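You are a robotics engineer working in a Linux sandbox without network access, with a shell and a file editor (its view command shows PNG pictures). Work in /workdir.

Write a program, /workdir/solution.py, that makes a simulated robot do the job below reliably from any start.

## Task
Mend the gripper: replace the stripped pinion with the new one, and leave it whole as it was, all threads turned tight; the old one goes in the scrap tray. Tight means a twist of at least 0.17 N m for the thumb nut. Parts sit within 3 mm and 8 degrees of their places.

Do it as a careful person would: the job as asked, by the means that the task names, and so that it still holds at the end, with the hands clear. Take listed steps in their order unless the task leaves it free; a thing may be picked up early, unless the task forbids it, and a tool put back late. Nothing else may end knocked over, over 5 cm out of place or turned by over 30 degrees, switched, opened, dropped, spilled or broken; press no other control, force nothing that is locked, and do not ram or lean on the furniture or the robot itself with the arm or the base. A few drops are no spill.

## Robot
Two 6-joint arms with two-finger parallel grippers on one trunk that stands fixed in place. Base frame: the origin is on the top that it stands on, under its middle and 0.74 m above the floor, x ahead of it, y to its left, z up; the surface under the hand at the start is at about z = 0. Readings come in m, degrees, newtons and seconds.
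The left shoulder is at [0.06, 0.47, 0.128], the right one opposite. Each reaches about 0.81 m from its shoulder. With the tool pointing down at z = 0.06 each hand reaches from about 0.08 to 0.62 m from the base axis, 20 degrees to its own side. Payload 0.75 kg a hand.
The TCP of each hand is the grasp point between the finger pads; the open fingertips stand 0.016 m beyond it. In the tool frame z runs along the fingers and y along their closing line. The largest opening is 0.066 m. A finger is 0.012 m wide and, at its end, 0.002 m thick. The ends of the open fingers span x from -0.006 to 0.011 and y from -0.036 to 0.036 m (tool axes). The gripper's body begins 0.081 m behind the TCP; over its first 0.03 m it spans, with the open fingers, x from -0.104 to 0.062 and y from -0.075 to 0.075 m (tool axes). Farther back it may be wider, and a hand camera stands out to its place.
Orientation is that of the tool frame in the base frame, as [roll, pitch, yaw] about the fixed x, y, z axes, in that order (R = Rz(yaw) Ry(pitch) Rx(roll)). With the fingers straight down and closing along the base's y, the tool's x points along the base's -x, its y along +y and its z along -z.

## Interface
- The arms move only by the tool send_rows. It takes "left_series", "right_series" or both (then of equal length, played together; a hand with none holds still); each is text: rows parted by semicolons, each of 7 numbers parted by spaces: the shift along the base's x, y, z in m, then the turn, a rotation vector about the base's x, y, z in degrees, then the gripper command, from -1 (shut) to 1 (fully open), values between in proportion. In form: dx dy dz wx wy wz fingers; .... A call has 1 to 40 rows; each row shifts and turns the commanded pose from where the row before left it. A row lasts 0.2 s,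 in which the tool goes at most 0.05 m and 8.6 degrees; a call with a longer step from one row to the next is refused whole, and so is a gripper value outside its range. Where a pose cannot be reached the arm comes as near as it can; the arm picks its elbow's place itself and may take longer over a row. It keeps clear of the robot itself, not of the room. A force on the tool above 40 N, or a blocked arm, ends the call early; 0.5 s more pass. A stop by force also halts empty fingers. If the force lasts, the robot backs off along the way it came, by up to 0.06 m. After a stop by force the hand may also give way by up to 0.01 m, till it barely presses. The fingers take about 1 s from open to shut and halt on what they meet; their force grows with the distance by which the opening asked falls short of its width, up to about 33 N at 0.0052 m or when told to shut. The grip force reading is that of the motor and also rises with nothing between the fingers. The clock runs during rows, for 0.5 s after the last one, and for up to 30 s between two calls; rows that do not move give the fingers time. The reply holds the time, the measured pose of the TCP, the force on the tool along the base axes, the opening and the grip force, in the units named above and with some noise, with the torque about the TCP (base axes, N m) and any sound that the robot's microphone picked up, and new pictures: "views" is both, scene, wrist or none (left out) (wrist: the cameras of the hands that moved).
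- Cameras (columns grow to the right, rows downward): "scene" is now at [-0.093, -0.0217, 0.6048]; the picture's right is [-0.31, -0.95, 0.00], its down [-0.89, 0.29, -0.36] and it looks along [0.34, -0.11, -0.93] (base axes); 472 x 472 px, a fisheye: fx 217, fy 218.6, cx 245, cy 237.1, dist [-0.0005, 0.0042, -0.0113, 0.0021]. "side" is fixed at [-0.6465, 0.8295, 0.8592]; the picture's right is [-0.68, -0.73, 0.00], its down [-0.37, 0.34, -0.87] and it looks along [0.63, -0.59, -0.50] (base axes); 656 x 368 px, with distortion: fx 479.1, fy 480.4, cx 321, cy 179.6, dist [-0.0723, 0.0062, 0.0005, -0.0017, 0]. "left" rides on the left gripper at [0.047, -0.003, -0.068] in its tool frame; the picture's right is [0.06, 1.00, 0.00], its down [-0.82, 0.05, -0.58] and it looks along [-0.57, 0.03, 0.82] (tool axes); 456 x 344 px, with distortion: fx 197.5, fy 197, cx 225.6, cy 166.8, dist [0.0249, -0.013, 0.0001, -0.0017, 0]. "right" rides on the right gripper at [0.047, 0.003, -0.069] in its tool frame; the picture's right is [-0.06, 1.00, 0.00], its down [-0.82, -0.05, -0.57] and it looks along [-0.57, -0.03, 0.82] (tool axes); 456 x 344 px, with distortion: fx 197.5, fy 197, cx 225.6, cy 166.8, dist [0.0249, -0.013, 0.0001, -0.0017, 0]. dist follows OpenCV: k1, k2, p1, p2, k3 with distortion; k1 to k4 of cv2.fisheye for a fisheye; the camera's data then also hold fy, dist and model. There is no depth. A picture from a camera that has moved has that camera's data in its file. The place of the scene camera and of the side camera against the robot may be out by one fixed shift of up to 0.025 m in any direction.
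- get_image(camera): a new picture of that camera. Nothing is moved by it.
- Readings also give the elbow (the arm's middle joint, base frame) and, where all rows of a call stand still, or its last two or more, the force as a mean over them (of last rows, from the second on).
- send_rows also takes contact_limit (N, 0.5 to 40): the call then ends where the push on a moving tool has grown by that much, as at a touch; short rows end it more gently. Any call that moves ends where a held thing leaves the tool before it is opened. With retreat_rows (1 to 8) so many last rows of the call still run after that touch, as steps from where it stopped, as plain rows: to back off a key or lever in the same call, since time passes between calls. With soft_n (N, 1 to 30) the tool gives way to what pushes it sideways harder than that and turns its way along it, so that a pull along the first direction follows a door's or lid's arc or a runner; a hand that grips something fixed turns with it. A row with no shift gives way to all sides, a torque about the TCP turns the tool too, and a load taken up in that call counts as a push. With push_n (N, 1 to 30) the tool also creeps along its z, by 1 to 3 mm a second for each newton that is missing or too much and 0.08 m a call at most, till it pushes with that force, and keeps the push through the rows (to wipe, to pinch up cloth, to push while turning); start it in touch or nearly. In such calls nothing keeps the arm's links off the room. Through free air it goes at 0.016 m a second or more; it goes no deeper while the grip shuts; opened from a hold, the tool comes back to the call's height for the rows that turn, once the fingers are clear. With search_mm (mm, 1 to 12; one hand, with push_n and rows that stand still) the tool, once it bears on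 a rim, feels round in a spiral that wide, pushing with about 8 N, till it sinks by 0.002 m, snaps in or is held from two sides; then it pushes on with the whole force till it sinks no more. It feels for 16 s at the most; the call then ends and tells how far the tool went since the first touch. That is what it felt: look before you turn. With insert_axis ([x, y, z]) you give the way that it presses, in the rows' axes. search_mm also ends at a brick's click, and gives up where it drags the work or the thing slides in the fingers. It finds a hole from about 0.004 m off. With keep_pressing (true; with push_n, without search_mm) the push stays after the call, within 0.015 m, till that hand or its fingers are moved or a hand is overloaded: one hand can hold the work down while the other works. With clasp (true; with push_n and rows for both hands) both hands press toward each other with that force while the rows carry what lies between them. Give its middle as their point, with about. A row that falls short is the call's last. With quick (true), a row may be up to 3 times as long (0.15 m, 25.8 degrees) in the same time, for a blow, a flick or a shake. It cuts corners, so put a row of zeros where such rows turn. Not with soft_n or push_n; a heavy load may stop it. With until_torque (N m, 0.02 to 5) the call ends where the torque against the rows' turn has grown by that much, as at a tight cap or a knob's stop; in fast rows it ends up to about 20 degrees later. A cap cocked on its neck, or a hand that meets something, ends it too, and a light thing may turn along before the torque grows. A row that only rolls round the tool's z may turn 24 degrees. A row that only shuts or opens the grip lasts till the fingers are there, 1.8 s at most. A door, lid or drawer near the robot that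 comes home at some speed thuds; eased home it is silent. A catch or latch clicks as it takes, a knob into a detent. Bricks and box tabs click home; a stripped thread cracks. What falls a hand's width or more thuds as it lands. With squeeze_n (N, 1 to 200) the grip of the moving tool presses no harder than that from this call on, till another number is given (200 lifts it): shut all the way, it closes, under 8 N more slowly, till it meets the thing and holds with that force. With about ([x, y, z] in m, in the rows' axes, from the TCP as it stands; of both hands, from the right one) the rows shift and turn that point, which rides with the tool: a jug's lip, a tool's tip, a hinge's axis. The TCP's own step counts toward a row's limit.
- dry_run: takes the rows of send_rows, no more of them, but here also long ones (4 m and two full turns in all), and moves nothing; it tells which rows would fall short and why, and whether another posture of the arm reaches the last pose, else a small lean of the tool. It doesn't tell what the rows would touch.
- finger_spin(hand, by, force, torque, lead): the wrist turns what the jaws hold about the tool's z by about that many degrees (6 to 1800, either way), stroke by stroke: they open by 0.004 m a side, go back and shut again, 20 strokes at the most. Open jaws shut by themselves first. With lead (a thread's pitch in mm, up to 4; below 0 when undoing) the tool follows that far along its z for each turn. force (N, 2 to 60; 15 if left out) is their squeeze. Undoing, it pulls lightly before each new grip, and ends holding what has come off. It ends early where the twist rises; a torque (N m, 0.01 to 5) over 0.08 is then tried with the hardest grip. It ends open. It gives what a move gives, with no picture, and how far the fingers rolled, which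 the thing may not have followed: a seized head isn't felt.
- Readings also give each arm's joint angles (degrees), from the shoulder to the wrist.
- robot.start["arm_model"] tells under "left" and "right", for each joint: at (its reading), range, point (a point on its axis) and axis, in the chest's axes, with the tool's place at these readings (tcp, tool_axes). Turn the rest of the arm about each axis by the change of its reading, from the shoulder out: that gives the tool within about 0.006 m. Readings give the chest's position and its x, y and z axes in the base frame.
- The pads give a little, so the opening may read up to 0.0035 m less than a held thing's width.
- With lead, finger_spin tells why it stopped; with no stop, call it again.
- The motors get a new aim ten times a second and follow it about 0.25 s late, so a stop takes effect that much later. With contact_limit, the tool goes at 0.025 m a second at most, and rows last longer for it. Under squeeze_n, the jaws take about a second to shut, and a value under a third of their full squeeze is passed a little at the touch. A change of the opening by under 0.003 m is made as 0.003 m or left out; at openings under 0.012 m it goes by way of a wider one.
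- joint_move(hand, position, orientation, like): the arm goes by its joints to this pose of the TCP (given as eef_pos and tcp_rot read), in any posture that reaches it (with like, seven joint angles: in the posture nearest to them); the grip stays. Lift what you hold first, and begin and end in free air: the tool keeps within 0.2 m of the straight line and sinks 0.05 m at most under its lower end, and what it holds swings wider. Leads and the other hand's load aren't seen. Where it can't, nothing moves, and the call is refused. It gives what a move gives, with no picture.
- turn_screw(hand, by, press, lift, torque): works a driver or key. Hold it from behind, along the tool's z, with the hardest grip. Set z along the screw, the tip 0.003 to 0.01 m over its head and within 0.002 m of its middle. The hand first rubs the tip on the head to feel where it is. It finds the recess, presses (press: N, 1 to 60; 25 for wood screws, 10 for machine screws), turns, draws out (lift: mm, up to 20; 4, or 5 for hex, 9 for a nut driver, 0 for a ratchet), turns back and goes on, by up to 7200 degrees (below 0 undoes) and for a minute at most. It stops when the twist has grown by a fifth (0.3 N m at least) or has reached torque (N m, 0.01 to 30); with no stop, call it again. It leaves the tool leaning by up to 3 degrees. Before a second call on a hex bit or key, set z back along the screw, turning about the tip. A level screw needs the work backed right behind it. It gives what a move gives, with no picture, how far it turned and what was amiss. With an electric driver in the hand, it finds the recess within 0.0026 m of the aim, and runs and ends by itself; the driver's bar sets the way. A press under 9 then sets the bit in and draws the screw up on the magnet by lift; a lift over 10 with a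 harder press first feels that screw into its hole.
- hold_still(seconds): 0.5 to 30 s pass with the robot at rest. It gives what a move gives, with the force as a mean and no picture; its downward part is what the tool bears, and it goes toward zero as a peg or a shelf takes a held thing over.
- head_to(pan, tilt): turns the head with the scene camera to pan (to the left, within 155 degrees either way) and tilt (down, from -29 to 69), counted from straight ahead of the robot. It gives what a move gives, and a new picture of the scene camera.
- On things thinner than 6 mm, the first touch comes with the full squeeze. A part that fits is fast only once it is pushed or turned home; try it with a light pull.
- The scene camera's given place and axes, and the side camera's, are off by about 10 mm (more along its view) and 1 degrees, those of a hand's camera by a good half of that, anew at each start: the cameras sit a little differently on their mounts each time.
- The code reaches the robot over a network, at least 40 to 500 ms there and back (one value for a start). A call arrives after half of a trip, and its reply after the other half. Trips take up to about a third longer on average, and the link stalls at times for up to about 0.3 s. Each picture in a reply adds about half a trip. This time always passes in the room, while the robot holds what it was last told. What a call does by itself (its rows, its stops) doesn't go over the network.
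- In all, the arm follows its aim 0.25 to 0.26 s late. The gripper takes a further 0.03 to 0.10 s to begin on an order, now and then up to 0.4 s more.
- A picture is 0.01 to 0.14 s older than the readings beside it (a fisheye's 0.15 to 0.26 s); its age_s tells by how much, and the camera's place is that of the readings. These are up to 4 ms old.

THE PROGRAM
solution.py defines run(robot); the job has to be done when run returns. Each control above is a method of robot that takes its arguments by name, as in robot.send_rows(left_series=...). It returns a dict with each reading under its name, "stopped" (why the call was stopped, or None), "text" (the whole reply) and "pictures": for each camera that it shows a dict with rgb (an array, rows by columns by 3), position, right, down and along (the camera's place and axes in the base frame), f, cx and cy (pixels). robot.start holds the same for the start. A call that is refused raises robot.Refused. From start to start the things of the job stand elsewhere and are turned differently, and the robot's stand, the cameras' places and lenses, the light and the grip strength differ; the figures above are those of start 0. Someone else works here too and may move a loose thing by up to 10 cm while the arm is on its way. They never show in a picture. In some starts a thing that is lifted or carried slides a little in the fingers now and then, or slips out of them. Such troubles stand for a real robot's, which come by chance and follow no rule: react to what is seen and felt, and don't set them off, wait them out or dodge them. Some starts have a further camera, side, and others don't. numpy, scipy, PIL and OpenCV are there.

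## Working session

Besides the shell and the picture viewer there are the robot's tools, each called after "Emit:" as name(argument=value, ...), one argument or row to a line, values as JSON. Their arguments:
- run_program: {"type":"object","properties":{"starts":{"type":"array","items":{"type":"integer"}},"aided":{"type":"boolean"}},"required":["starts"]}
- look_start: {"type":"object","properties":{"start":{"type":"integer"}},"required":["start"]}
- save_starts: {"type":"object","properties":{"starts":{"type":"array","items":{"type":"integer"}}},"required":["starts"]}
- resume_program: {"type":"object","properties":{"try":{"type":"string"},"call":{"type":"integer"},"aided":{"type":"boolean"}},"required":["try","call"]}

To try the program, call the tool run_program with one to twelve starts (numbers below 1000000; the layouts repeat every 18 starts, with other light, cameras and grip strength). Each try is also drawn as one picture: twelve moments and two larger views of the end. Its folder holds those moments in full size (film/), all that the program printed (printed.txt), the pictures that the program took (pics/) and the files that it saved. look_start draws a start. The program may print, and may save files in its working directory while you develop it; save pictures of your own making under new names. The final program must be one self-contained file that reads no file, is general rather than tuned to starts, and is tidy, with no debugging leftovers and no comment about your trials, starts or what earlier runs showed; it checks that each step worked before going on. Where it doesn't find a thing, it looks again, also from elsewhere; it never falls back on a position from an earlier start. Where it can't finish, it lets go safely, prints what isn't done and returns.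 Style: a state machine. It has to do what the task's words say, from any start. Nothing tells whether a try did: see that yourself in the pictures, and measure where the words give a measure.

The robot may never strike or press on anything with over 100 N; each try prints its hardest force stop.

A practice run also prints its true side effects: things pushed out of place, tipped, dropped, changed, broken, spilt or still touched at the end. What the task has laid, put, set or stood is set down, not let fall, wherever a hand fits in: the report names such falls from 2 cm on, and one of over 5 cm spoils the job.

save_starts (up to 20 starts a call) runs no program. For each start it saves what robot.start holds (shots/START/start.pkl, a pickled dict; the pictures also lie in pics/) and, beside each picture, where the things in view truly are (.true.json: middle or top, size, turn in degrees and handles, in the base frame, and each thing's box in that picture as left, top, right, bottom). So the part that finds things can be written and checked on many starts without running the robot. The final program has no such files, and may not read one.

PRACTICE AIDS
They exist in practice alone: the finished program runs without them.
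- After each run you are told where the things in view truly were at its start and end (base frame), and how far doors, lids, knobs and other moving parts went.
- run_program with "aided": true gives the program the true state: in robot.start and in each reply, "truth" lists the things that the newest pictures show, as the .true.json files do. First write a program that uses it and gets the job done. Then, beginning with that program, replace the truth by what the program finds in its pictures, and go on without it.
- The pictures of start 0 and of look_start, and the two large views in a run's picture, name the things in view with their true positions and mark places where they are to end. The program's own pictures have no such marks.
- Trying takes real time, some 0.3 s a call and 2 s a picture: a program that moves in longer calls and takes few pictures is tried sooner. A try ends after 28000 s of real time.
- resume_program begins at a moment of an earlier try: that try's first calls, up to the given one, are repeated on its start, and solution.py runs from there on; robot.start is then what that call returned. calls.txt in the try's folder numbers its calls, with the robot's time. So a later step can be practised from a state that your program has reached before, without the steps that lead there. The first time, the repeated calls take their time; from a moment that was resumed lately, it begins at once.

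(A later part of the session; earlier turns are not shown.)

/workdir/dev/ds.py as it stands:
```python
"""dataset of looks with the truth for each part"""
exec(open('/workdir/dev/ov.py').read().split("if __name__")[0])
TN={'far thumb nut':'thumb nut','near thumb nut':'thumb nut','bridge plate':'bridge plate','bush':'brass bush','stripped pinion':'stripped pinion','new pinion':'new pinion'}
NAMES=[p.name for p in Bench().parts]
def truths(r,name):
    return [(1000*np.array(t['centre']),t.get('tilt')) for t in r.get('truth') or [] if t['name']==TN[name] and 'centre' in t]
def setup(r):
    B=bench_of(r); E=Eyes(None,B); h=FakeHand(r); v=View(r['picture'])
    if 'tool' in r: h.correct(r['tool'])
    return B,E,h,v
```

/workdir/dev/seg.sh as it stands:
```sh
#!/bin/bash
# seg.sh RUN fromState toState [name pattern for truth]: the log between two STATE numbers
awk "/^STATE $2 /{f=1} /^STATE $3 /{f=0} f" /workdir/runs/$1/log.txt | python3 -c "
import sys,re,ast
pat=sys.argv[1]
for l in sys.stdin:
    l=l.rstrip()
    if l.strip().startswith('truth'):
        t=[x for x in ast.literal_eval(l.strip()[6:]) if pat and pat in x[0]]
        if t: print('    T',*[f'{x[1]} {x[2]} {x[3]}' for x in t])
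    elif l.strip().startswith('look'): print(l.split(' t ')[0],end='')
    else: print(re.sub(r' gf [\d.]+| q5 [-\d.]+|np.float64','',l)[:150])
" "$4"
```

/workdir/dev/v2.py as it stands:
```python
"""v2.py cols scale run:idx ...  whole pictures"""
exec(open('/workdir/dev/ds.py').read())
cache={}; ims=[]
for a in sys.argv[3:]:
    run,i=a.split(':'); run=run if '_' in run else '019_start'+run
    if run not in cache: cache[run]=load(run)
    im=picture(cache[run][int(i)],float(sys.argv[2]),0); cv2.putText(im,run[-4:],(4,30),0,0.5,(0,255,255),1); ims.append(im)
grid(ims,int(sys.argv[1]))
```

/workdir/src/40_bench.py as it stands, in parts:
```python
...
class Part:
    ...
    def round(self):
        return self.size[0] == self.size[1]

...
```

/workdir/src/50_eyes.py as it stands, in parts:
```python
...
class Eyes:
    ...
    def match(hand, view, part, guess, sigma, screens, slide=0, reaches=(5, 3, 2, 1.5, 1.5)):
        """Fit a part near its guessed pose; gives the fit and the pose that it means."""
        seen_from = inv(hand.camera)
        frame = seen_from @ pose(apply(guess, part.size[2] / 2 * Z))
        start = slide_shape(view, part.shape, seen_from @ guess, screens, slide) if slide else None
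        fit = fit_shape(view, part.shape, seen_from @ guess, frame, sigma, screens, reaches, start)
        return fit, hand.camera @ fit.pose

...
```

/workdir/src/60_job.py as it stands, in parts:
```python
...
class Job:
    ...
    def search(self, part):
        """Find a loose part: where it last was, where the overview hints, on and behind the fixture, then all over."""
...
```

Emit:
run_program(
  starts=[300,301,302,303,304,305,306,307,308,309,310,311],
  aided=true,
)

```text
start 300: the program ran to its end; ended at 1900 s after 967 calls; force stops 0; side effects: worn pinion was dropped, not set down; picture: runs/025_start300/film.png
truly, at the start (base frame, m): new pinion middle [0.07, 0.24, 0.01], turned 91.0 degrees; bridge plate middle [0.14, 0.03, 0.11], turned -90.0 degrees; thumb nut middle [0.104, 0.03, 0.124], turned -90.0 degrees; thumb nut middle [0.176, 0.03, 0.124], turned -90.0 degrees; stripped pinion middle [0.14, 0.03, 0.084], turned -90.0 degrees; scrap tray top [0.076, -0.236, 0.004], turned -113.0 degrees; leaflet middle [0.377, -0.021, 0.133], turned -79.0 degrees; peg stand middle [0.16, 0.27, 0.012], turned -90.0 degrees; scrap tray middle [0.076, -0.236, 0.016], turned -113.0 degrees
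truly, at the end (base frame, m): new pinion middle [0.14, 0.03, 0.084], turned 143.0 degrees; bridge plate middle [0.141, 0.03, 0.11], turned -90.0 degrees; thumb nut middle [0.104, 0.03, 0.13], turned -39.0 degrees; thumb nut middle [0.176, 0.03, 0.13], turned 5.0 degrees; stripped pinion middle [0.219, 0.006, 0.013], turned -120.0 degrees; scrap tray top [0.076, -0.236, 0.004], turned -113.0 degrees; peg stand middle [0.16, 0.27, 0.012], turned -90.0 degrees; scrap tray middle [0.076, -0.236, 0.016], turned -113.0 degrees; light switch rocker middle [0.586, -0.486, 0.453], turned to 7.0 degrees (shut -7.0, open 7.0); second light switch rocker middle [0.586, -0.513, 0.453], turned to 7.0 degrees (shut -7.0, open 7.0)
truly, parts that move: light switch rocker turns from -7 (shut) to 7 (open) degrees: 7 at the start, 7 to 7 on the way, 7 at the end; second light switch rocker turns from -7 (shut) to 7 (open) degrees: 7 at the start, 7 to 7 on the way, 7 at the end
lift: dropped on purpose
scrap: dropped on purpose
pick_up: no hand can get at the stripped pinion
pick_up: no hand can get at the stripped pinion
pick_up: no hand can get at the stripped pinion
pick_up: no hand can get at the stripped pinion
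pick_up: no hand can get at the stripped pinion
FAILED stripped pinion tray
fit: dropped on purpose
fit: dropped on purpose
left 0 looks 153 calls 967 real 1890 cpu 115

start 301: the program ran to its end; ended at 2056 s after 1215 calls; force stops 0; side effects: none; picture: runs/025_start301/film.png
truly, at the start (base frame, m): new pinion middle [0.274, 0.192, 0.01], turned -156.0 degrees; bridge plate middle [0.19, -0.02, 0.11], turned -90.0 degrees; thumb nut middle [0.154, -0.02, 0.124], turned -90.0 degrees; thumb nut middle [0.226, -0.02, 0.124], turned -90.0 degrees; stripped pinion middle [0.19, -0.02, 0.084], turned -90.0 degrees; scrap tray top [0.104, -0.241, 0.004], turned -93.0 degrees; leaflet middle [0.497, -0.055, 0.133], turned -81.0 degrees; peg stand middle [0.21, 0.22, 0.012], turned -90.0 degrees; scrap tray middle [0.104, -0.241, 0.016], turned -93.0 degrees
truly, at the end (base frame, m): new pinion middle [0.19, -0.02, 0.084], turned -117.0 degrees; bridge plate middle [0.191, -0.019, 0.11], turned -90.0 degrees; thumb nut middle [0.154, -0.02, 0.13], turned 36.0 degrees; thumb nut middle [0.251, -0.18, 0.011], turned 154.0 degrees; stripped pinion middle [0.102, -0.239, 0.014], turned -49.0 degrees; scrap tray top [0.104, -0.241, 0.004], turned -93.0 degrees; peg stand middle [0.21, 0.22, 0.012], turned -90.0 degrees; scrap tray middle [0.104, -0.241, 0.016], turned -93.0 degrees; light switch rocker middle [0.636, -0.536, 0.453], turned to 7.0 degrees (shut -7.0, open 7.0); second light switch rocker middle [0.636, -0.563, 0.453], turned to 7.0 degrees (shut -7.0, open 7.0)
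truly, parts that move: light switch rocker turns from -7 (shut) to 7 (open) degrees: 7 at the start, 7 to 7 on the way, 7 at the end; second light switch rocker turns from -7 (shut) to 7 (open) degrees: 7 at the start, 7 to 7 on the way, 7 at the end
lift: the right arm was stopped: stopped in row 5 (right hand): the held thing left the tool; the commanded pose is now the measured one
fit: dropped on purpose
fit: dropped on purpose
fit: dropped on purpose
park: the right arm was stopped: stopped in row 5 (right hand): the held thing left the tool; the commanded pose is now the measured one
pick_up: the far thumb nut isn't where it was
pick_up: the far thumb nut isn't where it was
pick_up: the far thumb nut isn't where it was
pick_up: the far thumb nut isn't where it was
pick_up: the far thumb nut isn't where it was
pick_up: the far thumb nut isn't where it was
FAILED far thumb nut seat
fit: dropped on purpose
left 0 looks 198 calls 1215 real 2076 cpu 97

start 302: the program ran to its end; ended at 4263 s after 2385 calls; force stops 1, the hardest at 45 N; side effects: none; picture: runs/025_start302/film.png
truly, at the start (base frame, m): new pinion middle [0.172, 0.264, 0.01], turned 22.0 degrees; bridge plate middle [0.14, -0.07, 0.11], turned -90.0 degrees; thumb nut middle [0.104, -0.07, 0.124], turned -90.0 degrees; thumb nut middle [0.176, -0.07, 0.124], turned -90.0 degrees; scrap tray top [0.048, -0.27, 0.004], turned -86.0 degrees; light switch rocker middle [0.586, -0.586, 0.453], turned to 7.0 degrees (shut -7.0, open 7.0); second light switch rocker middle [0.586, -0.613, 0.453], turned to 7.0 degrees (shut -7.0, open 7.0); scrap tray middle [0.048, -0.27, 0.016], turned -86.0 degrees; leaflet middle [0.339, 0.021, 0.133], turned -98.0 degrees
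truly, at the end (base frame, m): new pinion middle [0.14, -0.07, 0.084], turned -11.0 degrees; brass bush middle [0.14, -0.07, 0.1], turned 101.0 degrees; bridge plate middle [0.139, -0.07, 0.11], turned -90.0 degrees; thumb nut middle [0.288, -0.194, 0.011], turned -34.0 degrees; thumb nut middle [0.176, -0.07, 0.13], turned 149.0 degrees; stripped pinion middle [0.046, -0.27, 0.014], turned -69.0 degrees; scrap tray top [0.048, -0.27, 0.004], turned -86.0 degrees; leaflet middle [0.383, 0.159, 0.133], turned -114.0 degrees; scrap tray middle [0.048, -0.27, 0.016], turned -86.0 degrees; peg stand middle [0.16, 0.17, 0.012], turned -90.0 degrees; light switch rocker middle [0.586, -0.586, 0.453], turned to 7.0 degrees (shut -7.0, open 7.0); second light switch rocker middle [0.586, -0.613, 0.453], turned to 7.0 degrees (shut -7.0, open 7.0)
truly, parts that move: light switch rocker turns from -7 (shut) to 7 (open) degrees: 7 at the start, 7 to 7 on the way, 7 at the end; second light switch rocker turns from -7 (shut) to 7 (open) degrees: 7 at the start, 7 to 7 on the way, 7 at the end
park: dropped on purpose
lift: dropped on purpose
park: dropped on purpose
fit: dropped on purpose
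pick_up: the right arm was stopped: stopped in row 9 (right hand): the force on the tool passed its limit at 45 N (the readings are from after the stop); the commanded pose is now the measured one
fit: dropped on purpose
pick_up: the near thumb nut isn't where it was
pick_up: the near thumb nut isn't found
pick_up: the near thumb nut isn't where it was
pick_up: the near thumb nut isn't found
pick_up: the near thumb nut isn't found
FAILED near thumb nut seat
left 0 looks 332 calls 2385 real 3990 cpu 670

start 303: the program ran to its end; ended at 1864 s after 964 calls; force stops 0; side effects: none; picture: runs/025_start303/film.png
truly, at the start (base frame, m): new pinion middle [0.229, 0.228, 0.01], turned -108.0 degrees; bridge plate middle [0.14, -0.07, 0.11], turned -90.0 degrees; thumb nut middle [0.104, -0.07, 0.124], turned -90.0 degrees; thumb nut middle [0.176, -0.07, 0.124], turned -90.0 degrees; scrap tray top [0.04, -0.23, 0.004], turned -114.0 degrees; leaflet middle [0.417, -0.05, 0.133], turned -81.0 degrees; scrap tray middle [0.04, -0.23, 0.016], turned -114.0 degrees; light switch rocker middle [0.586, -0.586, 0.453], turned to 7.0 degrees (shut -7.0, open 7.0)
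truly, at the end (base frame, m): new pinion middle [0.231, 0.083, 0.01], turned 93.0 degrees; brass bush middle [0.287, -0.372, 0.006], turned 6.0 degrees; bridge plate middle [0.165, -0.037, 0.085], turned 100.0 degrees; thumb nut middle [0.261, -0.29, 0.01], turned -38.0 degrees; thumb nut middle [0.179, -0.251, 0.01], turned -173.0 degrees; stripped pinion middle [0.037, -0.233, 0.014], turned -157.0 degrees; scrap tray top [0.04, -0.229, 0.004], turned -114.0 degrees; peg stand middle [0.16, 0.17, 0.012], turned -90.0 degrees; light switch rocker middle [0.586, -0.586, 0.453], turned to 7.0 degrees (shut -7.0, open 7.0); scrap tray middle [0.04, -0.229, 0.016], turned -114.0 degrees; second light switch rocker middle [0.586, -0.613, 0.453], turned to 7.0 degrees (shut -7.0, open 7.0)
truly, parts that move: light switch rocker turns from -7 (shut) to 7 (open) degrees: 7 at the start, 7 to 7 on the way, 7 at the end; second light switch rocker turns from -7 (shut) to 7 (open) degrees: 7 at the start, 7 to 7 on the way, 7 at the end
lift: dropped on purpose
pick_up: no hand can get at the bridge plate
pick_up: no hand can get at the bridge plate
pick_up: no hand can get at the bridge plate
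pick_up: no hand can get at the bridge plate
pick_up: no hand can get at the bridge plate
FAILED bridge plate loose
park: dropped on purpose
lift: dropped on purpose
fit: dropped on purpose
FAILED new pinion seat
left 0 looks 146 calls 964 real 1845 cpu 121

start 304: the program ran to its end; ended at 7741 s after 3738 calls; force stops 0; side effects: none; picture: runs/025_start304/film.png
truly, at the start (base frame, m): new pinion middle [0.314, 0.184, 0.01], turned -168.0 degrees; bridge plate middle [0.19, -0.02, 0.11], turned -90.0 degrees; thumb nut middle [0.154, -0.02, 0.124], turned -90.0 degrees; thumb nut middle [0.226, -0.02, 0.124], turned -90.0 degrees; stripped pinion middle [0.19, -0.02, 0.084], turned -90.0 degrees; scrap tray top [0.175, -0.232, 0.004], turned -98.0 degrees; leaflet middle [0.409, -0.104, 0.133], turned -85.0 degrees; peg stand middle [0.21, 0.22, 0.012], turned -90.0 degrees; scrap tray middle [0.175, -0.232, 0.016], turned -98.0 degrees
truly, at the end (base frame, m): new pinion middle [0.111, 0.124, 0.01], turned 118.0 degrees; brass bush middle [0.435, -0.461, 0.006], turned -123.0 degrees; bridge plate middle [0.311, -0.445, 0.004], turned -92.0 degrees; thumb nut middle [0.198, 0.02, 0.086], turned -118.0 degrees; thumb nut middle [0.045, -0.199, 0.01], turned 25.0 degrees; stripped pinion middle [0.19, -0.02, 0.084], turned -90.0 degrees; scrap tray top [0.175, -0.232, 0.004], turned -98.0 degrees; scrap tray middle [0.175, -0.232, 0.016], turned -98.0 degrees; peg stand middle [0.21, 0.22, 0.012], turned -90.0 degrees; leaflet middle [0.409, -0.104, 0.133], turned -85.0 degrees; light switch rocker middle [0.636, -0.536, 0.453], turned to 7.0 degrees (shut -7.0, open 7.0); second light switch rocker middle [0.636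, -0.563, 0.453], turned to 7.0 degrees (shut -7.0, open 7.0)
truly, parts that move: light switch rocker turns from -7 (shut) to 7 (open) degrees: 7 at the start, 7 to 7 on the way, 7 at the end; second light switch rocker turns from -7 (shut) to 7 (open) degrees: 7 at the start, 7 to 7 on the way, 7 at the end
park: dropped on purpose
pick_up: the near thumb nut isn't found
pick_up: the near thumb nut isn't found
pick_up: no hand can get at the near thumb nut
lift: the right arm was stopped: stopped in row 4 (right hand): the held thing left the tool; the commanded pose is now the measured one
lift: dropped on purpose
lift: dropped on purpose
pick_up: the stripped pinion isn't where it was
pick_up: the stripped pinion isn't where it was
pick_up: the stripped pinion isn't found
pick_up: the stripped pinion isn't where it was
pick_up: the stripped pinion isn't where it was
FAILED stripped pinion tray
fit: the left arm was stopped: stopped in row 3 (left hand): the held thing left the tool; the commanded pose is now the measured one
FAILED new pinion seat
left 0 looks 518 calls 3738 real 6395 cpu 977

start 305: the program ran to its end; ended at 2461 s after 1259 calls; force stops 0; side effects: none; picture: runs/025_start305/film.png
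truly, at the start (base frame, m): new pinion middle [0.284, 0.333, 0.01], turned -128.0 degrees; bridge plate middle [0.19, 0.03, 0.11], turned -90.0 degrees; thumb nut middle [0.154, 0.03, 0.124], turned -90.0 degrees; thumb nut middle [0.226, 0.03, 0.124], turned -90.0 degrees; scrap tray top [0.182, -0.272, 0.004], turned -103.0 degrees; peg stand middle [0.21, 0.27, 0.012], turned -90.0 degrees; leaflet middle [0.488, 0.039, 0.133], turned -91.0 degrees; scrap tray middle [0.182, -0.272, 0.016], turned -103.0 degrees
truly, at the end (base frame, m): new pinion middle [0.19, 0.03, 0.084], turned -166.0 degrees; bridge plate middle [0.19, 0.03, 0.11], turned -90.0 degrees; thumb nut middle [0.154, 0.03, 0.13], turned -4.0 degrees; thumb nut middle [0.226, 0.03, 0.13], turned 49.0 degrees; stripped pinion middle [0.181, -0.27, 0.014], turned -18.0 degrees; scrap tray top [0.182, -0.272, 0.004], turned -103.0 degrees; peg stand middle [0.21, 0.27, 0.012], turned -90.0 degrees; scrap tray middle [0.182, -0.272, 0.016], turned -103.0 degrees; light switch rocker middle [0.636, -0.486, 0.453], turned to 7.0 degrees (shut -7.0, open 7.0); second light switch rocker middle [0.636, -0.513, 0.453], turned to 7.0 degrees (shut -7.0, open 7.0)
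truly, parts that move: light switch rocker turns from -7 (shut) to 7 (open) degrees: 7 at the start, 7 to 7 on the way, 7 at the end; second light switch rocker turns from -7 (shut) to 7 (open) degrees: 7 at the start, 7 to 7 on the way, 7 at the end
park: dropped on purpose
park: dropped on purpose
park: dropped on purpose
fit: dropped on purpose
fit: dropped on purpose
park: dropped on purpose
left 0 looks 199 calls 1259 real 2288 cpu 122

start 306: the program ran to its end; ended at 2494 s after 1247 calls; force stops 0; side effects: none; picture: runs/025_start306/film.png
truly, at the start (base frame, m): new pinion middle [0.196, 0.231, 0.01], turned -20.0 degrees; bridge plate middle [0.14, -0.07, 0.11], turned -90.0 degrees; thumb nut middle [0.104, -0.07, 0.124], turned -90.0 degrees; thumb nut middle [0.176, -0.07, 0.124], turned -90.0 degrees; stripped pinion middle [0.14, -0.07, 0.084], turned -90.0 degrees; scrap tray top [0.082, -0.23, 0.004], turned -118.0 degrees; leaflet middle [0.431, -0.005, 0.133], turned -80.0 degrees; light switch rocker middle [0.586, -0.586, 0.453], turned to 7.0 degrees (shut -7.0, open 7.0); second light switch rocker middle [0.586, -0.613, 0.453], turned to 7.0 degrees (shut -7.0, open 7.0); scrap tray middle [0.082, -0.23, 0.016], turned -118.0 degrees
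truly, at the end (base frame, m): new pinion middle [0.14, -0.07, 0.084], turned -64.0 degrees; brass bush middle [0.14, -0.07, 0.1], turned -96.0 degrees; bridge plate middle [0.14, -0.069, 0.11], turned -90.0 degrees; thumb nut middle [0.104, -0.07, 0.13], turned 123.0 degrees; thumb nut middle [0.176, -0.07, 0.13], turned 179.0 degrees; stripped pinion middle [0.092, -0.229, 0.017], turned -124.0 degrees; scrap tray top [0.082, -0.23, 0.004], turned -118.0 degrees; scrap tray middle [0.082, -0.23, 0.016], turned -118.0 degrees; peg stand middle [0.16, 0.17, 0.012], turned -90.0 degrees; light switch rocker middle [0.586, -0.586, 0.453], turned to 7.0 degrees (shut -7.0, open 7.0); second light switch rocker middle [0.586, -0.613, 0.453], turned to 7.0 degrees (shut -7.0, open 7.0)
truly, parts that move: light switch rocker turns from -7 (shut) to 7 (open) degrees: 7 at the start, 7 to 7 on the way, 7 at the end; second light switch rocker turns from -7 (shut) to 7 (open) degrees: 7 at the start, 7 to 7 on the way, 7 at the end
park: dropped on purpose
unscrew: the right arm was stopped: stopped in row 9 (right hand): the held thing left the tool; the commanded pose is now the measured one
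lift: dropped on purpose
lift: dropped on purpose
scrap: dropped on purpose
pick_up: the fingers are 25 mm apart on the stripped pinion
pick_up: the fingers are 28 mm apart on the stripped pinion
pick_up: the stripped pinion isn't where it was
pick_up: the fingers are 28 mm apart on the stripped pinion
lift: dropped on purpose
fit: dropped on purpose
left 0 looks 205 calls 1247 real 2397 cpu 200

start 307: the program ran to its end; ended at 1719 s after 817 calls; force stops 0; side effects: none; picture: runs/025_start307/film.png
truly, at the start (base frame, m): new pinion middle [0.26, 0.109, 0.01], turned -78.0 degrees; bridge plate middle [0.14, 0.03, 0.11], turned -90.0 degrees; thumb nut middle [0.104, 0.03, 0.124], turned -90.0 degrees; thumb nut middle [0.176, 0.03, 0.124], turned -90.0 degrees; scrap tray top [0.153, -0.272, 0.004], turned -56.0 degrees; leaflet middle [0.44, 0.159, 0.133], turned -102.0 degrees; peg stand middle [0.16, 0.27, 0.012], turned -90.0 degrees; scrap tray middle [0.153, -0.272, 0.016], turned -56.0 degrees
truly, at the end (base frame, m): new pinion middle [0.256, 0.206, 0.013], turned -135.0 degrees; brass bush middle [0.303, -0.271, 0.006], turned -60.0 degrees; bridge plate middle [0.287, -0.168, 0.004], turned -90.0 degrees; thumb nut middle [0.127, -0.124, 0.011], turned -46.0 degrees; thumb nut middle [0.232, 0.103, 0.012], turned -164.0 degrees; stripped pinion middle [0.153, -0.273, 0.014], turned 94.0 degrees; scrap tray top [0.153, -0.271, 0.004], turned -56.0 degrees; scrap tray middle [0.153, -0.271, 0.016], turned -56.0 degrees; peg stand middle [0.16, 0.27, 0.012], turned -90.0 degrees; light switch rocker middle [0.586, -0.486, 0.453], turned to 7.0 degrees (shut -7.0, open 7.0); second light switch rocker middle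 [0.586, -0.513, 0.453], turned to 7.0 degrees (shut -7.0, open 7.0); leaflet middle [0.44, 0.159, 0.133], turned -102.0 degrees
truly, parts that move: light switch rocker turns from -7 (shut) to 7 (open) degrees: 7 at the start, 7 to 7 on the way, 7 at the end; second light switch rocker turns from -7 (shut) to 7 (open) degrees: 7 at the start, 7 to 7 on the way, 7 at the end
park: dropped on purpose
pick_up: no hand can get at the far thumb nut
pick_up: no hand can get at the far thumb nut
pick_up: no hand can get at the far thumb nut
pick_up: no hand can get at the far thumb nut
pick_up: no hand can get at the far thumb nut
FAILED far thumb nut loose
park: dropped on purpose
scrap: dropped on purpose
fit: dropped on purpose
pick_up: the new pinion isn't where it was
pick_up: the new pinion isn't where it was
pick_up: the new pinion isn't where it was
pick_up: the new pinion isn't where it was
FAILED new pinion seat
left 0 looks 121 calls 817 real 1684 cpu 104

start 308: the program ran to its end; ended at 1906 s after 974 calls; force stops 0; side effects: none; picture: runs/025_start308/film.png
truly, at the start (base frame, m): new pinion middle [0.291, 0.056, 0.017], turned 42.0 degrees; bridge plate middle [0.19, -0.02, 0.11], turned -90.0 degrees; thumb nut middle [0.154, -0.02, 0.124], turned -90.0 degrees; thumb nut middle [0.226, -0.02, 0.124], turned -90.0 degrees; stripped pinion middle [0.19, -0.02, 0.084], turned -90.0 degrees; scrap tray top [0.103, -0.177, 0.004], turned -121.0 degrees; peg stand middle [0.274, 0.108, 0.012], turned -106.0 degrees; leaflet middle [0.49, 0.022, 0.133], turned -98.0 degrees; scrap tray middle [0.103, -0.177, 0.016], turned -121.0 degrees
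truly, at the end (base frame, m): new pinion middle [0.19, -0.02, 0.084], turned -142.0 degrees; brass bush middle [0.19, -0.02, 0.1], turned -105.0 degrees; bridge plate middle [0.126, -0.199, 0.021], turned -31.0 degrees; thumb nut middle [0.224, -0.239, 0.01], turned -8.0 degrees; thumb nut middle [0.256, -0.179, 0.01], turned 148.0 degrees; stripped pinion middle [0.103, -0.17, 0.014], turned -33.0 degrees; scrap tray top [0.104, -0.176, 0.004], turned -121.0 degrees; scrap tray middle [0.104, -0.176, 0.016], turned -121.0 degrees; peg stand middle [0.274, 0.108, 0.012], turned -106.0 degrees; light switch rocker middle [0.636, -0.536, 0.453], turned to 7.0 degrees (shut -7.0, open 7.0); second light switch rocker middle [0.636, -0.563, 0.453], turned to 7.0 degrees (shut -7.0, open 7.0)
truly, parts that move: light switch rocker turns from -7 (shut) to 7 (open) degrees: 7 at the start, 7 to 7 on the way, 7 at the end; second light switch rocker turns from -7 (shut) to 7 (open) degrees: 7 at the start, 7 to 7 on the way, 7 at the end
park: dropped on purpose
pick_up: no hand can get at the bridge plate
pick_up: no hand can get at the bridge plate
pick_up: no hand can get at the bridge plate
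pick_up: no hand can get at the bridge plate
pick_up: no hand can get at the bridge plate
FAILED bridge plate loose
lift: the right arm was stopped: stopped in row 5 (right hand): the held thing left the tool; the commanded pose is now the measured one
lift: the stripped pinion is stuck
scrap: the scrap tray isn't seen
lift: dropped on purpose
left 0 looks 146 calls 974 real 1957 cpu 147

start 309: the program ran to its end; ended at 3608 s after 2216 calls; force stops 6, the hardest at 40 N; side effects: none; picture: runs/025_start309/film.png
truly, at the start (base frame, m): new pinion middle [0.286, 0.071, 0.01], turned 100.0 degrees; bridge plate middle [0.19, -0.02, 0.11], turned -90.0 degrees; thumb nut middle [0.154, -0.02, 0.124], turned -90.0 degrees; thumb nut middle [0.226, -0.02, 0.124], turned -90.0 degrees; scrap tray top [0.299, -0.323, 0.004], turned -98.0 degrees; scrap tray middle [0.299, -0.323, 0.016], turned -98.0 degrees; leaflet middle [0.49, -0.076, 0.133], turned -94.0 degrees; peg stand middle [0.21, 0.22, 0.012], turned -90.0 degrees; light switch rocker middle [0.636, -0.536, 0.453], turned to 7.0 degrees (shut -7.0, open 7.0)
truly, at the end (base frame, m): new pinion middle [0.286, 0.071, 0.01], turned 100.0 degrees; brass bush middle [0.19, -0.02, 0.1], turned -86.0 degrees; bridge plate middle [0.198, -0.039, 0.102], turned 92.0 degrees; thumb nut middle [0.072, -0.033, 0.011], turned 141.0 degrees; thumb nut middle [0.139, -0.17, 0.01], turned 32.0 degrees; stripped pinion middle [0.19, -0.02, 0.084], turned -89.0 degrees; scrap tray top [0.299, -0.323, 0.004], turned -98.0 degrees; scrap tray middle [0.299, -0.323, 0.016], turned -98.0 degrees; peg stand middle [0.21, 0.22, 0.012], turned -90.0 degrees; light switch rocker middle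 [0.636, -0.536, 0.453], turned to 7.0 degrees (shut -7.0, open 7.0); second light switch rocker middle [0.636, -0.563, 0.453], turned to 7.0 degrees (shut -7.0, open 7.0)
truly, parts that move: light switch rocker turns from -7 (shut) to 7 (open) degrees: 7 at the start, 7 to 7 on the way, 7 at the end; second light switch rocker turns from -7 (shut) to 7 (open) degrees: 7 at the start, 7 to 7 on the way, 7 at the end
park: dropped on purpose
pick_up: the fingers are 0 mm apart on the near thumb nut
pick_up: the fingers are 0 mm apart on the near thumb nut
pick_up: the fingers are 0 mm apart on the near thumb nut
recover: the left arm was stopped: stopped (left hand): the arm was blocked (hand on the robot's body); the commanded pose is now the measured one
pick_up: the left arm was stopped: stopped (left hand): the arm was blocked (hand on the robot's body); the commanded pose is now the measured one
FAILED near thumb nut loose
lift: dropped on purpose
pick_up: the bridge plate isn't found
pick_up: the bridge plate isn't found
pick_up: the bridge plate isn't found
pick_up: the bridge plate isn't found
pick_up: the bridge plate isn't found
FAILED bridge plate loose
take_off: the right arm was stopped: stopped in row 7 (right hand): the force on the tool passed its limit at 40 N (the readings are from after the stop); the commanded pose is now the measured one
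take_off: the right arm was stopped: stopped in row 7 (right hand): the force on the tool passed its limit at 40 N (the readings are from after the stop); the commanded pose is now the measured one
take_off: the right arm was stopped: stopped in row 7 (right hand): the force on the tool passed its limit at 40 N (the readings are from after the stop); the commanded pose is now the measured one
take_off: the right arm was stopped: stopped in row 7 (right hand): the force on the tool passed its limit at 40 N (the readings are from after the stop); the commanded pose is now the measured one
take_off: the right arm was stopped: stopped in row 7 (right hand): the force on the tool passed its limit at 40 N (the readings are from after the stop); the commanded pose is now the measured one
take_off: the right arm was stopped: stopped in row 7 (right hand): the force on the tool passed its limit at 40 N (the readings are from after the stop); the commanded pose is now the measured one
FAILED bush loose
left 0 looks 250 calls 2216 real 2914 cpu 217

start 310: the program ran to its end; ended at 4252 s after 1837 calls; force stops 0; side effects: none; picture: runs/025_start310/film.png
truly, at the start (base frame, m): new pinion middle [0.238, 0.217, 0.01], turned 164.0 degrees; bridge plate middle [0.14, 0.03, 0.11], turned -90.0 degrees; thumb nut middle [0.104, 0.03, 0.124], turned -90.0 degrees; thumb nut middle [0.176, 0.03, 0.124], turned -90.0 degrees; scrap tray top [0.152, -0.21, 0.004], turned -116.0 degrees; leaflet middle [0.392, 0.046, 0.133], turned -87.0 degrees; peg stand middle [0.16, 0.27, 0.012], turned -90.0 degrees; scrap tray middle [0.152, -0.21, 0.016], turned -116.0 degrees
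truly, at the end (base frame, m): new pinion middle [0.061, 0.02, 0.013], turned 78.0 degrees; brass bush middle [0.38, -0.327, 0.006], turned -24.0 degrees; bridge plate middle [0.265, -0.361, 0.004], turned -89.0 degrees; thumb nut middle [0.071, 0.199, 0.012], turned -82.0 degrees; thumb nut middle [0.288, -0.246, 0.01], turned -2.0 degrees; stripped pinion middle [0.154, -0.21, 0.014], turned -129.0 degrees; scrap tray top [0.152, -0.209, 0.004], turned -116.0 degrees; peg stand middle [0.16, 0.27, 0.012], turned -90.0 degrees; scrap tray middle [0.152, -0.209, 0.016], turned -116.0 degrees; light switch rocker middle [0.586, -0.486, 0.453], turned to 7.0 degrees (shut -7.0, open 7.0); second light switch rocker middle [0.586, -0.513, 0.453], turned to 7.0 degrees (shut -7.0, open 7.0); leaflet middle [0.392, 0.046, 0.133], turned -87.0 degrees
truly, parts that move: light switch rocker turns from -7 (shut) to 7 (open) degrees: 7 at the start, 7 to 7 on the way, 7 at the end; second light switch rocker turns from -7 (shut) to 7 (open) degrees: 7 at the start, 7 to 7 on the way, 7 at the end
park: dropped on purpose
park: dropped on purpose
fit: dropped on purpose
pick_up: the new pinion isn't found
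pick_up: the new pinion isn't found
pick_up: the new pinion isn't found
pick_up: the new pinion isn't found
pick_up: the new pinion isn't found
FAILED new pinion seat
left 0 looks 238 calls 1837 real 3939 cpu 1011

start 311: the program ran to its end; ended at 1602 s after 878 calls; force stops 0; side effects: none; picture: runs/025_start311/film.png
truly, at the start (base frame, m): new pinion middle [0.232, 0.005, 0.01], turned -78.0 degrees; bridge plate middle [0.14, 0.03, 0.11], turned -90.0 degrees; thumb nut middle [0.104, 0.03, 0.124], turned -90.0 degrees; thumb nut middle [0.176, 0.03, 0.124], turned -90.0 degrees; scrap tray top [0.151, -0.142, 0.004], turned -80.0 degrees; leaflet middle [0.382, -0.055, 0.133], turned -87.0 degrees; scrap tray middle [0.151, -0.142, 0.016], turned -80.0 degrees; peg stand middle [0.16, 0.27, 0.012], turned -90.0 degrees
truly, at the end (base frame, m): new pinion middle [0.14, 0.03, 0.084], turned 114.0 degrees; bridge plate middle [0.14, 0.03, 0.11], turned -90.0 degrees; thumb nut middle [0.104, 0.03, 0.13], turned -5.0 degrees; thumb nut middle [0.176, 0.03, 0.13], turned -174.0 degrees; stripped pinion middle [0.154, -0.135, 0.014], turned 100.0 degrees; scrap tray top [0.152, -0.141, 0.004], turned -80.0 degrees; peg stand middle [0.16, 0.27, 0.012], turned -90.0 degrees; light switch rocker middle [0.586, -0.486, 0.453], turned to 7.0 degrees (shut -7.0, open 7.0); second light switch rocker middle [0.586, -0.513, 0.453], turned to 7.0 degrees (shut -7.0, open 7.0); scrap tray middle [0.152, -0.141, 0.016], turned -80.0 degrees; leaflet middle [0.382, -0.055, 0.133], turned -87.0 degrees
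truly, parts that move: light switch rocker turns from -7 (shut) to 7 (open) degrees: 7 at the start, 7 to 7 on the way, 7 at the end; second light switch rocker turns from -7 (shut) to 7 (open) degrees: 7 at the start, 7 to 7 on the way, 7 at the end
lift: dropped on purpose
lift: dropped on purpose
park: dropped on purpose
left 0 looks 141 calls 878 real 1716 cpu 89
```

```bash
cd /workdir; cat > dev/drops.py <<'EOF'
import re,glob,sys,ast
TN={'far thumb nut':'thumb nut','near thumb nut':'thumb nut','bridge plate':'bridge pl','bush':'brass bus','stripped pinion':'stripped ','new pinion':'new pinio'}
for run in sorted(glob.glob('/workdir/runs/%s_*'%sys.argv[1])):
    L=open(run+'/log.txt').read().split('\n'); state=None; ev=None
    for i,l in enumerate(L):
        m=re.match(r'STATE (\d+) (\w+) (.*) (loose|seat|tray) t',l)
        if m: state=m.groups()
        nat='held thing left' in l and l.startswith('TROUBLE')
        if l.startswith('DROP') or nat:
            name=state[2]; z=[x for x in L[i-6:i] if x.startswith('    t ')][-1]; z=re.search(r'p \[(.*?)\]',z).group(1).split()
            truth=None; looks=[]
            for k in L[i:i+400]:
                if k.startswith('  look'): looks.append(k.split()[1])
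                if k.strip().startswith('truth'):
                    t=[x[1:] for x in ast.literal_eval(k.strip()[6:]) if x[0]==TN[name]]
                    if t: truth=t; break
            out=next((k for k in L[i+1:] if k.startswith(('DONE','FAILED','DROP')) or ('held thing left' in k and k.startswith('TROUBLE'))),'')
            print(run[-3:],'NAT ' if nat else 'drop','S'+state[0],state[1],name,state[3],'at',[round(float(x)) for x in z],'look',looks[:1],'->',truth,'|',out[:6].strip(),out.split('setbacks')[-1] if 'setbacks' in out else '')
EOF
python3 dev/drops.py 025
```

```text
300 drop S17 lift bush loose at [146, 25, 124] look ['56'] -> [([140, 30, 100], -91.0, 0)] | DONE b  2
300 drop S27 scrap stripped pinion tray at [149, 22, 204] look ['68'] -> [([219, 6, 13], -120.0, 122)] | FAILED 
300 drop S46 fit new pinion seat at [76, 233, 104] look ['92'] -> [([69, 229, 10], 95.0, 0)] | DONE n  1
300 drop S62 fit bridge plate seat at [290, -360, 126] look ['121'] -> [([285, -356, 4], -90.0, 0)] | DONE b  1
301 NAT  S13 lift bridge plate loose at [195, -24, 145] look ['48'] -> [([190, -20, 110], -90.0, 0)] | DONE b  2
301 drop S31 fit new pinion seat at [274, 184, 94] look ['78'] -> [([272, 210, 10], -149.0, 0)] | DONE n  1
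301 drop S42 fit bush seat at [70, -91, 125] look ['107'] -> [([69, -90, 6], -93.0, 0)] | DONE b  1
301 drop S53 fit bridge plate seat at [232, -141, 205] look ['132'] -> [([243, -226, 4], -92.0, 0)] | TROUBL 
301 NAT  S59 park bridge plate seat at [254, -294, 46] look ['141'] -> [([254, -291, 4], -150.0, 0)] | DONE b  2
301 drop S86 fit near thumb nut seat at [266, -126, 206] look ['178'] -> [([271, -307, 11], 142.0, 57), ([251, -180, 11], 154.0, 57)] | DONE n  2
302 drop S6 park far thumb nut loose at [182, -128, 205] look ['24'] -> [([104, -70, 124], -90.0, 0), ([120, -287, 12], -99.0, 90)] | DONE f  2
302 drop S19 lift bridge plate loose at [145, -75, 153] look ['61'] -> [([140, -70, 110], -90.0, 0)] | DONE b  2
302 drop S29 park bush loose at [222, -164, 204] look ['74'] -> [([182, -167, 6], 119.0, 180)] | DONE b  2
302 drop S43 fit new pinion seat at [173, 254, 181] look ['99'] -> [([172, 262, 10], 22.0, 0)] | DONE n  1
302 drop S75 fit near thumb nut seat at [257, -302, 207] look ['167'] -> [([288, -194, 11], -34.0, 57), ([176, -70, 130], 149.0, 0)] | FAILED 
303 drop S13 lift bridge plate loose at [137, -67, 174] look ['49'] -> [([160, -43, 94], 96.0, 139)] | FAILED 
303 drop S32 park bush loose at [135, -65, 182] look ['68'] -> [([141, -68, 118], -91.0, 23)] | DONE b  2
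303 drop S40 lift stripped pinion tray at [134, -65, 171] look ['79'] -> [([183, 78, 10], -59.0, 0)] | DONE s  1
303 drop S50 fit new pinion seat at [222, 224, 75] look ['100'] -> [([229, 228, 10], -106.0, 0)] | FAILED 
304 drop S11 park near thumb nut loose at [169, -27, 202] look ['43'] -> [([198, 20, 86], -118.0, 90), ([73, -135, 10], -32.0, 0)] | DONE n  5
304 NAT  S28 lift bridge plate loose at [204, -30, 168] look ['193'] -> [([190, -20, 110], -90.0, 0)] | DROP b 
304 drop S32 lift bridge plate loose at [206, -29, 148] look ['197'] -> [([189, -20, 110], -90.0, 0)] | DONE b  3
304 drop S44 lift stripped pinion tray at [204, -28, 142] look ['215'] -> [([190, -20, 84], -91.0, 0)] | FAILED 
304 NAT  S78 fit new pinion seat at [201, -34, 148] look ['425'] -> [([191, -22, 121], 156.0, 14)] | FAILED 
305 drop S6 park far thumb nut loose at [140, -121, 91] look ['24'] -> [([154, 30, 124], -90.0, 0), ([206, -104, 12], -78.0, 90)] | DONE f  2
305 drop S21 park bridge plate loose at [216, -11, 205] look ['60'] -> [([191, 28, 122], -88.0, 15)] | DONE b  2
305 drop S31 park bush loose at [191, 27, 196] look ['75'] -> [([190, 30, 100], -70.0, 0)] | DONE b  2
305 drop S50 fit bush seat at [272, -54, 205] look ['109'] -> [([303, -99, 10], 8.0, 90)] | DONE b  2
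305 drop S65 fit bridge plate seat at [85, 200, 196] look ['140'] -> [([83, 204, 4], -90.0, 0)] | DONE b  1
305 drop S76 park far thumb nut seat at [240, -124, 86] look ['158'] -> [([140, -120, 10], 85.0, 0), ([210, -133, 12], 28.0, 90)] | DONE f  3
306 drop S11 park near thumb nut loose at [120, -93, 206] look ['44'] -> [([104, -70, 130], 70.0, 0), ([228, -247, 10], -175.0, 0)] | TROUBL 
306 NAT  S15 unscrew near thumb nut loose at [84, -71, 144] look ['49'] -> [([104, -70, 130], 34.0, 0), ([228, -247, 10], -175.0, 0)] | DONE n  3
306 drop S24 lift bridge plate loose at [143, -68, 170] look ['61'] -> [([140, -70, 110], -89.0, 0)] | DONE b  2
306 drop S32 lift bush loose at [141, -65, 165] look ['72'] -> [([140, -70, 100], -108.0, 0)] | DONE b  2
306 drop S42 scrap stripped pinion tray at [142, -66, 194] look ['84'] -> [([150, -38, 87], 125.0, 120)] | DONE s  5
306 drop S62 lift new pinion seat at [197, 234, 56] look ['132'] -> [([195, 230, 10], -20.0, 0)] | DONE n  1
306 drop S83 fit far thumb nut seat at [230, -246, 90] look ['184'] -> [([274, -325, 10], 124.0, 0), ([228, -248, 10], 177.0, 0)] | DONE f  1
307 drop S6 park far thumb nut loose at [190, -43, 205] look ['24'] -> [([104, 30, 124], -90.0, 0), ([232, 103, 12], -164.0, 90)] | FAILED 
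307 drop S26 park near thumb nut loose at [200, -120, 130] look ['48'] -> [([210, -78, 10], -153.0, 180), ([232, 103, 12], -164.0, 90)] | DONE n  2
307 drop S44 scrap stripped pinion tray at [150, -181, 204] look ['78'] -> [([120, -171, 10], 41.0, 0)] | DONE s  1
307 drop S54 fit new pinion seat at [266, 115, 85] look ['96'] -> [([302, 85, 10], 165.0, 180)] | FAILED 
308 drop S15 park bridge plate loose at [211, -45, 207] look ['52'] -> [([189, -50, 86], -86.0, 0)] | FAILED 
308 NAT  S36 lift stripped pinion tray at [186, -7, 127] look ['77'] -> [([190, -20, 84], -90.0, 0)] | DONE s  3
308 drop S51 lift new pinion seat at [286, 67, 67] look ['103'] -> [([318, 27, 13], 11.0, 122)] | DONE n  3
309 drop S11 park near thumb nut loose at [163, -44, 205] look ['45'] -> [([72, -33, 11], 141.0, 57), ([139, -170, 10], 32.0, 0)] | FAILED 
309 drop S26 lift bridge plate loose at [192, -21, 173] look ['72'] -> [([197, -39, 102], 98.0, 90)] | FAILED 
310 drop S11 park near thumb nut loose at [123, -24, 204] look ['45'] -> [([73, 171, 10], -51.0, 180), ([288, -246, 10], -2.0, 0)] | DONE n  2
310 drop S25 park bush loose at [230, -106, 166] look ['72'] -> [([236, -107, 6], -118.0, 0)] | DONE b  2
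310 drop S39 fit new pinion seat at [132, 37, 204] look ['97'] -> [([61, 20, 13], 78.0, 121)] | FAILED 
311 drop S13 lift bridge plate loose at [145, 29, 144] look ['49'] -> [([140, 30, 110], -90.0, 0)] | DONE b  2
311 drop S25 lift stripped pinion tray at [143, 27, 138] look ['67'] -> [([140, 30, 84], -89.0, 0)] | DONE s  1
311 drop S35 park new pinion seat at [233, 3, 97] look ['87'] -> [([232, 5, 10], -81.0, 0)] | DONE n  1
```

```bash
cd /workdir; dev/seg.sh 025_start304 44 50 stripped | grep -v "^    t " | head -60
```

```text
STATE 44 lift stripped pinion tray t 3757.1 calls 1743
DROP stripped pinion tray at [204.09 -27.74 142.36] rel [  1.61   3.08 142.36]
TROUBLE lift Trouble('dropped on purpose')
STATE 45 recover stripped pinion tray t 3772.6 calls 1751
STATE 46 locate stripped pinion tray t 3781.1 calls 1755
  look 215 right    T [190, -20, 84] -91.0 0
    track  True [((0.64), np.int64(1095)), ((0.36), np.int64(621)), ((0.35), np.int64(606))] 3 err [ 0.71 -0.25 -1.49] [ 4.22  1.29 -2.75] 0.3s
    see_on_pin stripped pinion False [((0.31), np.int64(148)), ((0.3), np.int64(147)), ((0.3), np.int64(146))] 18 rise 0.00 0.5s
STATE 47 pick_up stripped pinion tray t 3789.1 calls 1760
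  look 216 right    T [190, -20, 84] -91.0 0
    track  True [((0.68), np.int64(1092)), ((0.37), np.int64(619)), ((0.35), np.int64(577))] 3 err [ 1.05 -0.47 -1.24] [ 4.23  1.49 -2.7 ] 0.3s
    spot stripped pinion False [((0.34), np.int64(101)), ((0.34), np.int64(104)), ((0.32), np.int64(68))] 365 at [202.46 -30.81  74.  ] tilt 0.0 yaw -
  look 217 scene    t 3806.7 r p [207.1 -30.9 182.6] r [0.2 0.2 0.2] gap 65.9 F [-0.1, 0.1, -1.5] tw -0.03
  look 218 right    T [190, -20, 84] -91.0 0
    spot stripped pinion False [] 0 at [202.46 -30.81  74.  ] tilt 0.0 yaw -0.4 0.2s
  look 219 right    T [190, -20, 84] -91.0 0
    track  False [((0.87), np.int64(108)), ((0.84), np.int64(104))] 2 err [ 1.05 -0.47 -1.24] [ 4.23  1.49 -2.7 ] 0.1s
    spot stripped pinion False [] 0 at [202.46 -30.81  74.  ] tilt 0.0 yaw -0.4 0.2s
  look 220 right    T [190, -20, 84] -91.0 0
    track  True [((0.7), np.int64(976))] 1 err [ 0.81 -0.75 -1.69] [ 4.5   1.57 -2.92] 0.1s
    spot stripped pinion True [((0.46), np.int64(170)), ((0.45), np.int64(150)), ((0.45), np.int64(164))] 338 at [201.59 -31.41  76.08] tilt 2.3 yaw 1
  look 221 right    T [190, -20, 84] -91.0 0
    track  True [((0.73), np.int64(1006))] 1 err [ 1.04 -0.71 -1.54] [ 4.15  1.55 -3.11] 0.1s
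    spot stripped pinion True [((0.5), np.int64(154)), ((0.49), np.int64(150)), ((0.49), np.int64(148))] 483 at [202.17 -30.96  74.72] tilt 1.4 yaw 15
  look 222 right    T [190, -20, 84] -91.0 0
    track  True [((0.71), np.int64(726)), ((0.29), np.int64(280))] 2 err [-1.91 -4.31 -8.25] [ 3.55  2.83 -0.45] 0.2s
    see_again stripped pinion False [((0.19), np.int64(26))] 1 at [196.81 -35.39  67.9 ] tilt 0.1 yaw 155.7 0.1s
TROUBLE pick_up Trouble("the stripped pinion isn't where it was")
STATE 48 recover stripped pinion tray t 3887.2 calls 1804
STATE 49 locate stripped pinion tray t 3893.2 calls 1807
  look 223 right    T [190, -20, 84] -91.0 0
    track  True [((0.63), np.int64(1077)), ((0.33), np.int64(566)), ((0.33), np.int64(555))] 3 err [ 1.11 -0.55 -1.27] [ 4.18  1.57 -2.53] 0.2s
    see_on_pin stripped pinion False [((0.31), np.int64(129)), ((0.31), np.int64(147)), ((0.27), np.int64(133))] 18 rise 0.00 0.5s
```

```bash
cd /workdir; OPENBLAS_NUM_THREADS=1 python3 dev/v2.py 4 0.95 025_start304:215 025_start304:216 025_start300:70 025_start303:49 025_start308:52 025_start309:72 025_start307:25 025_start309:46 025_start310:97 025_start302:168 025_start307:98 025_start304:425
```

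```text
(no output)
```

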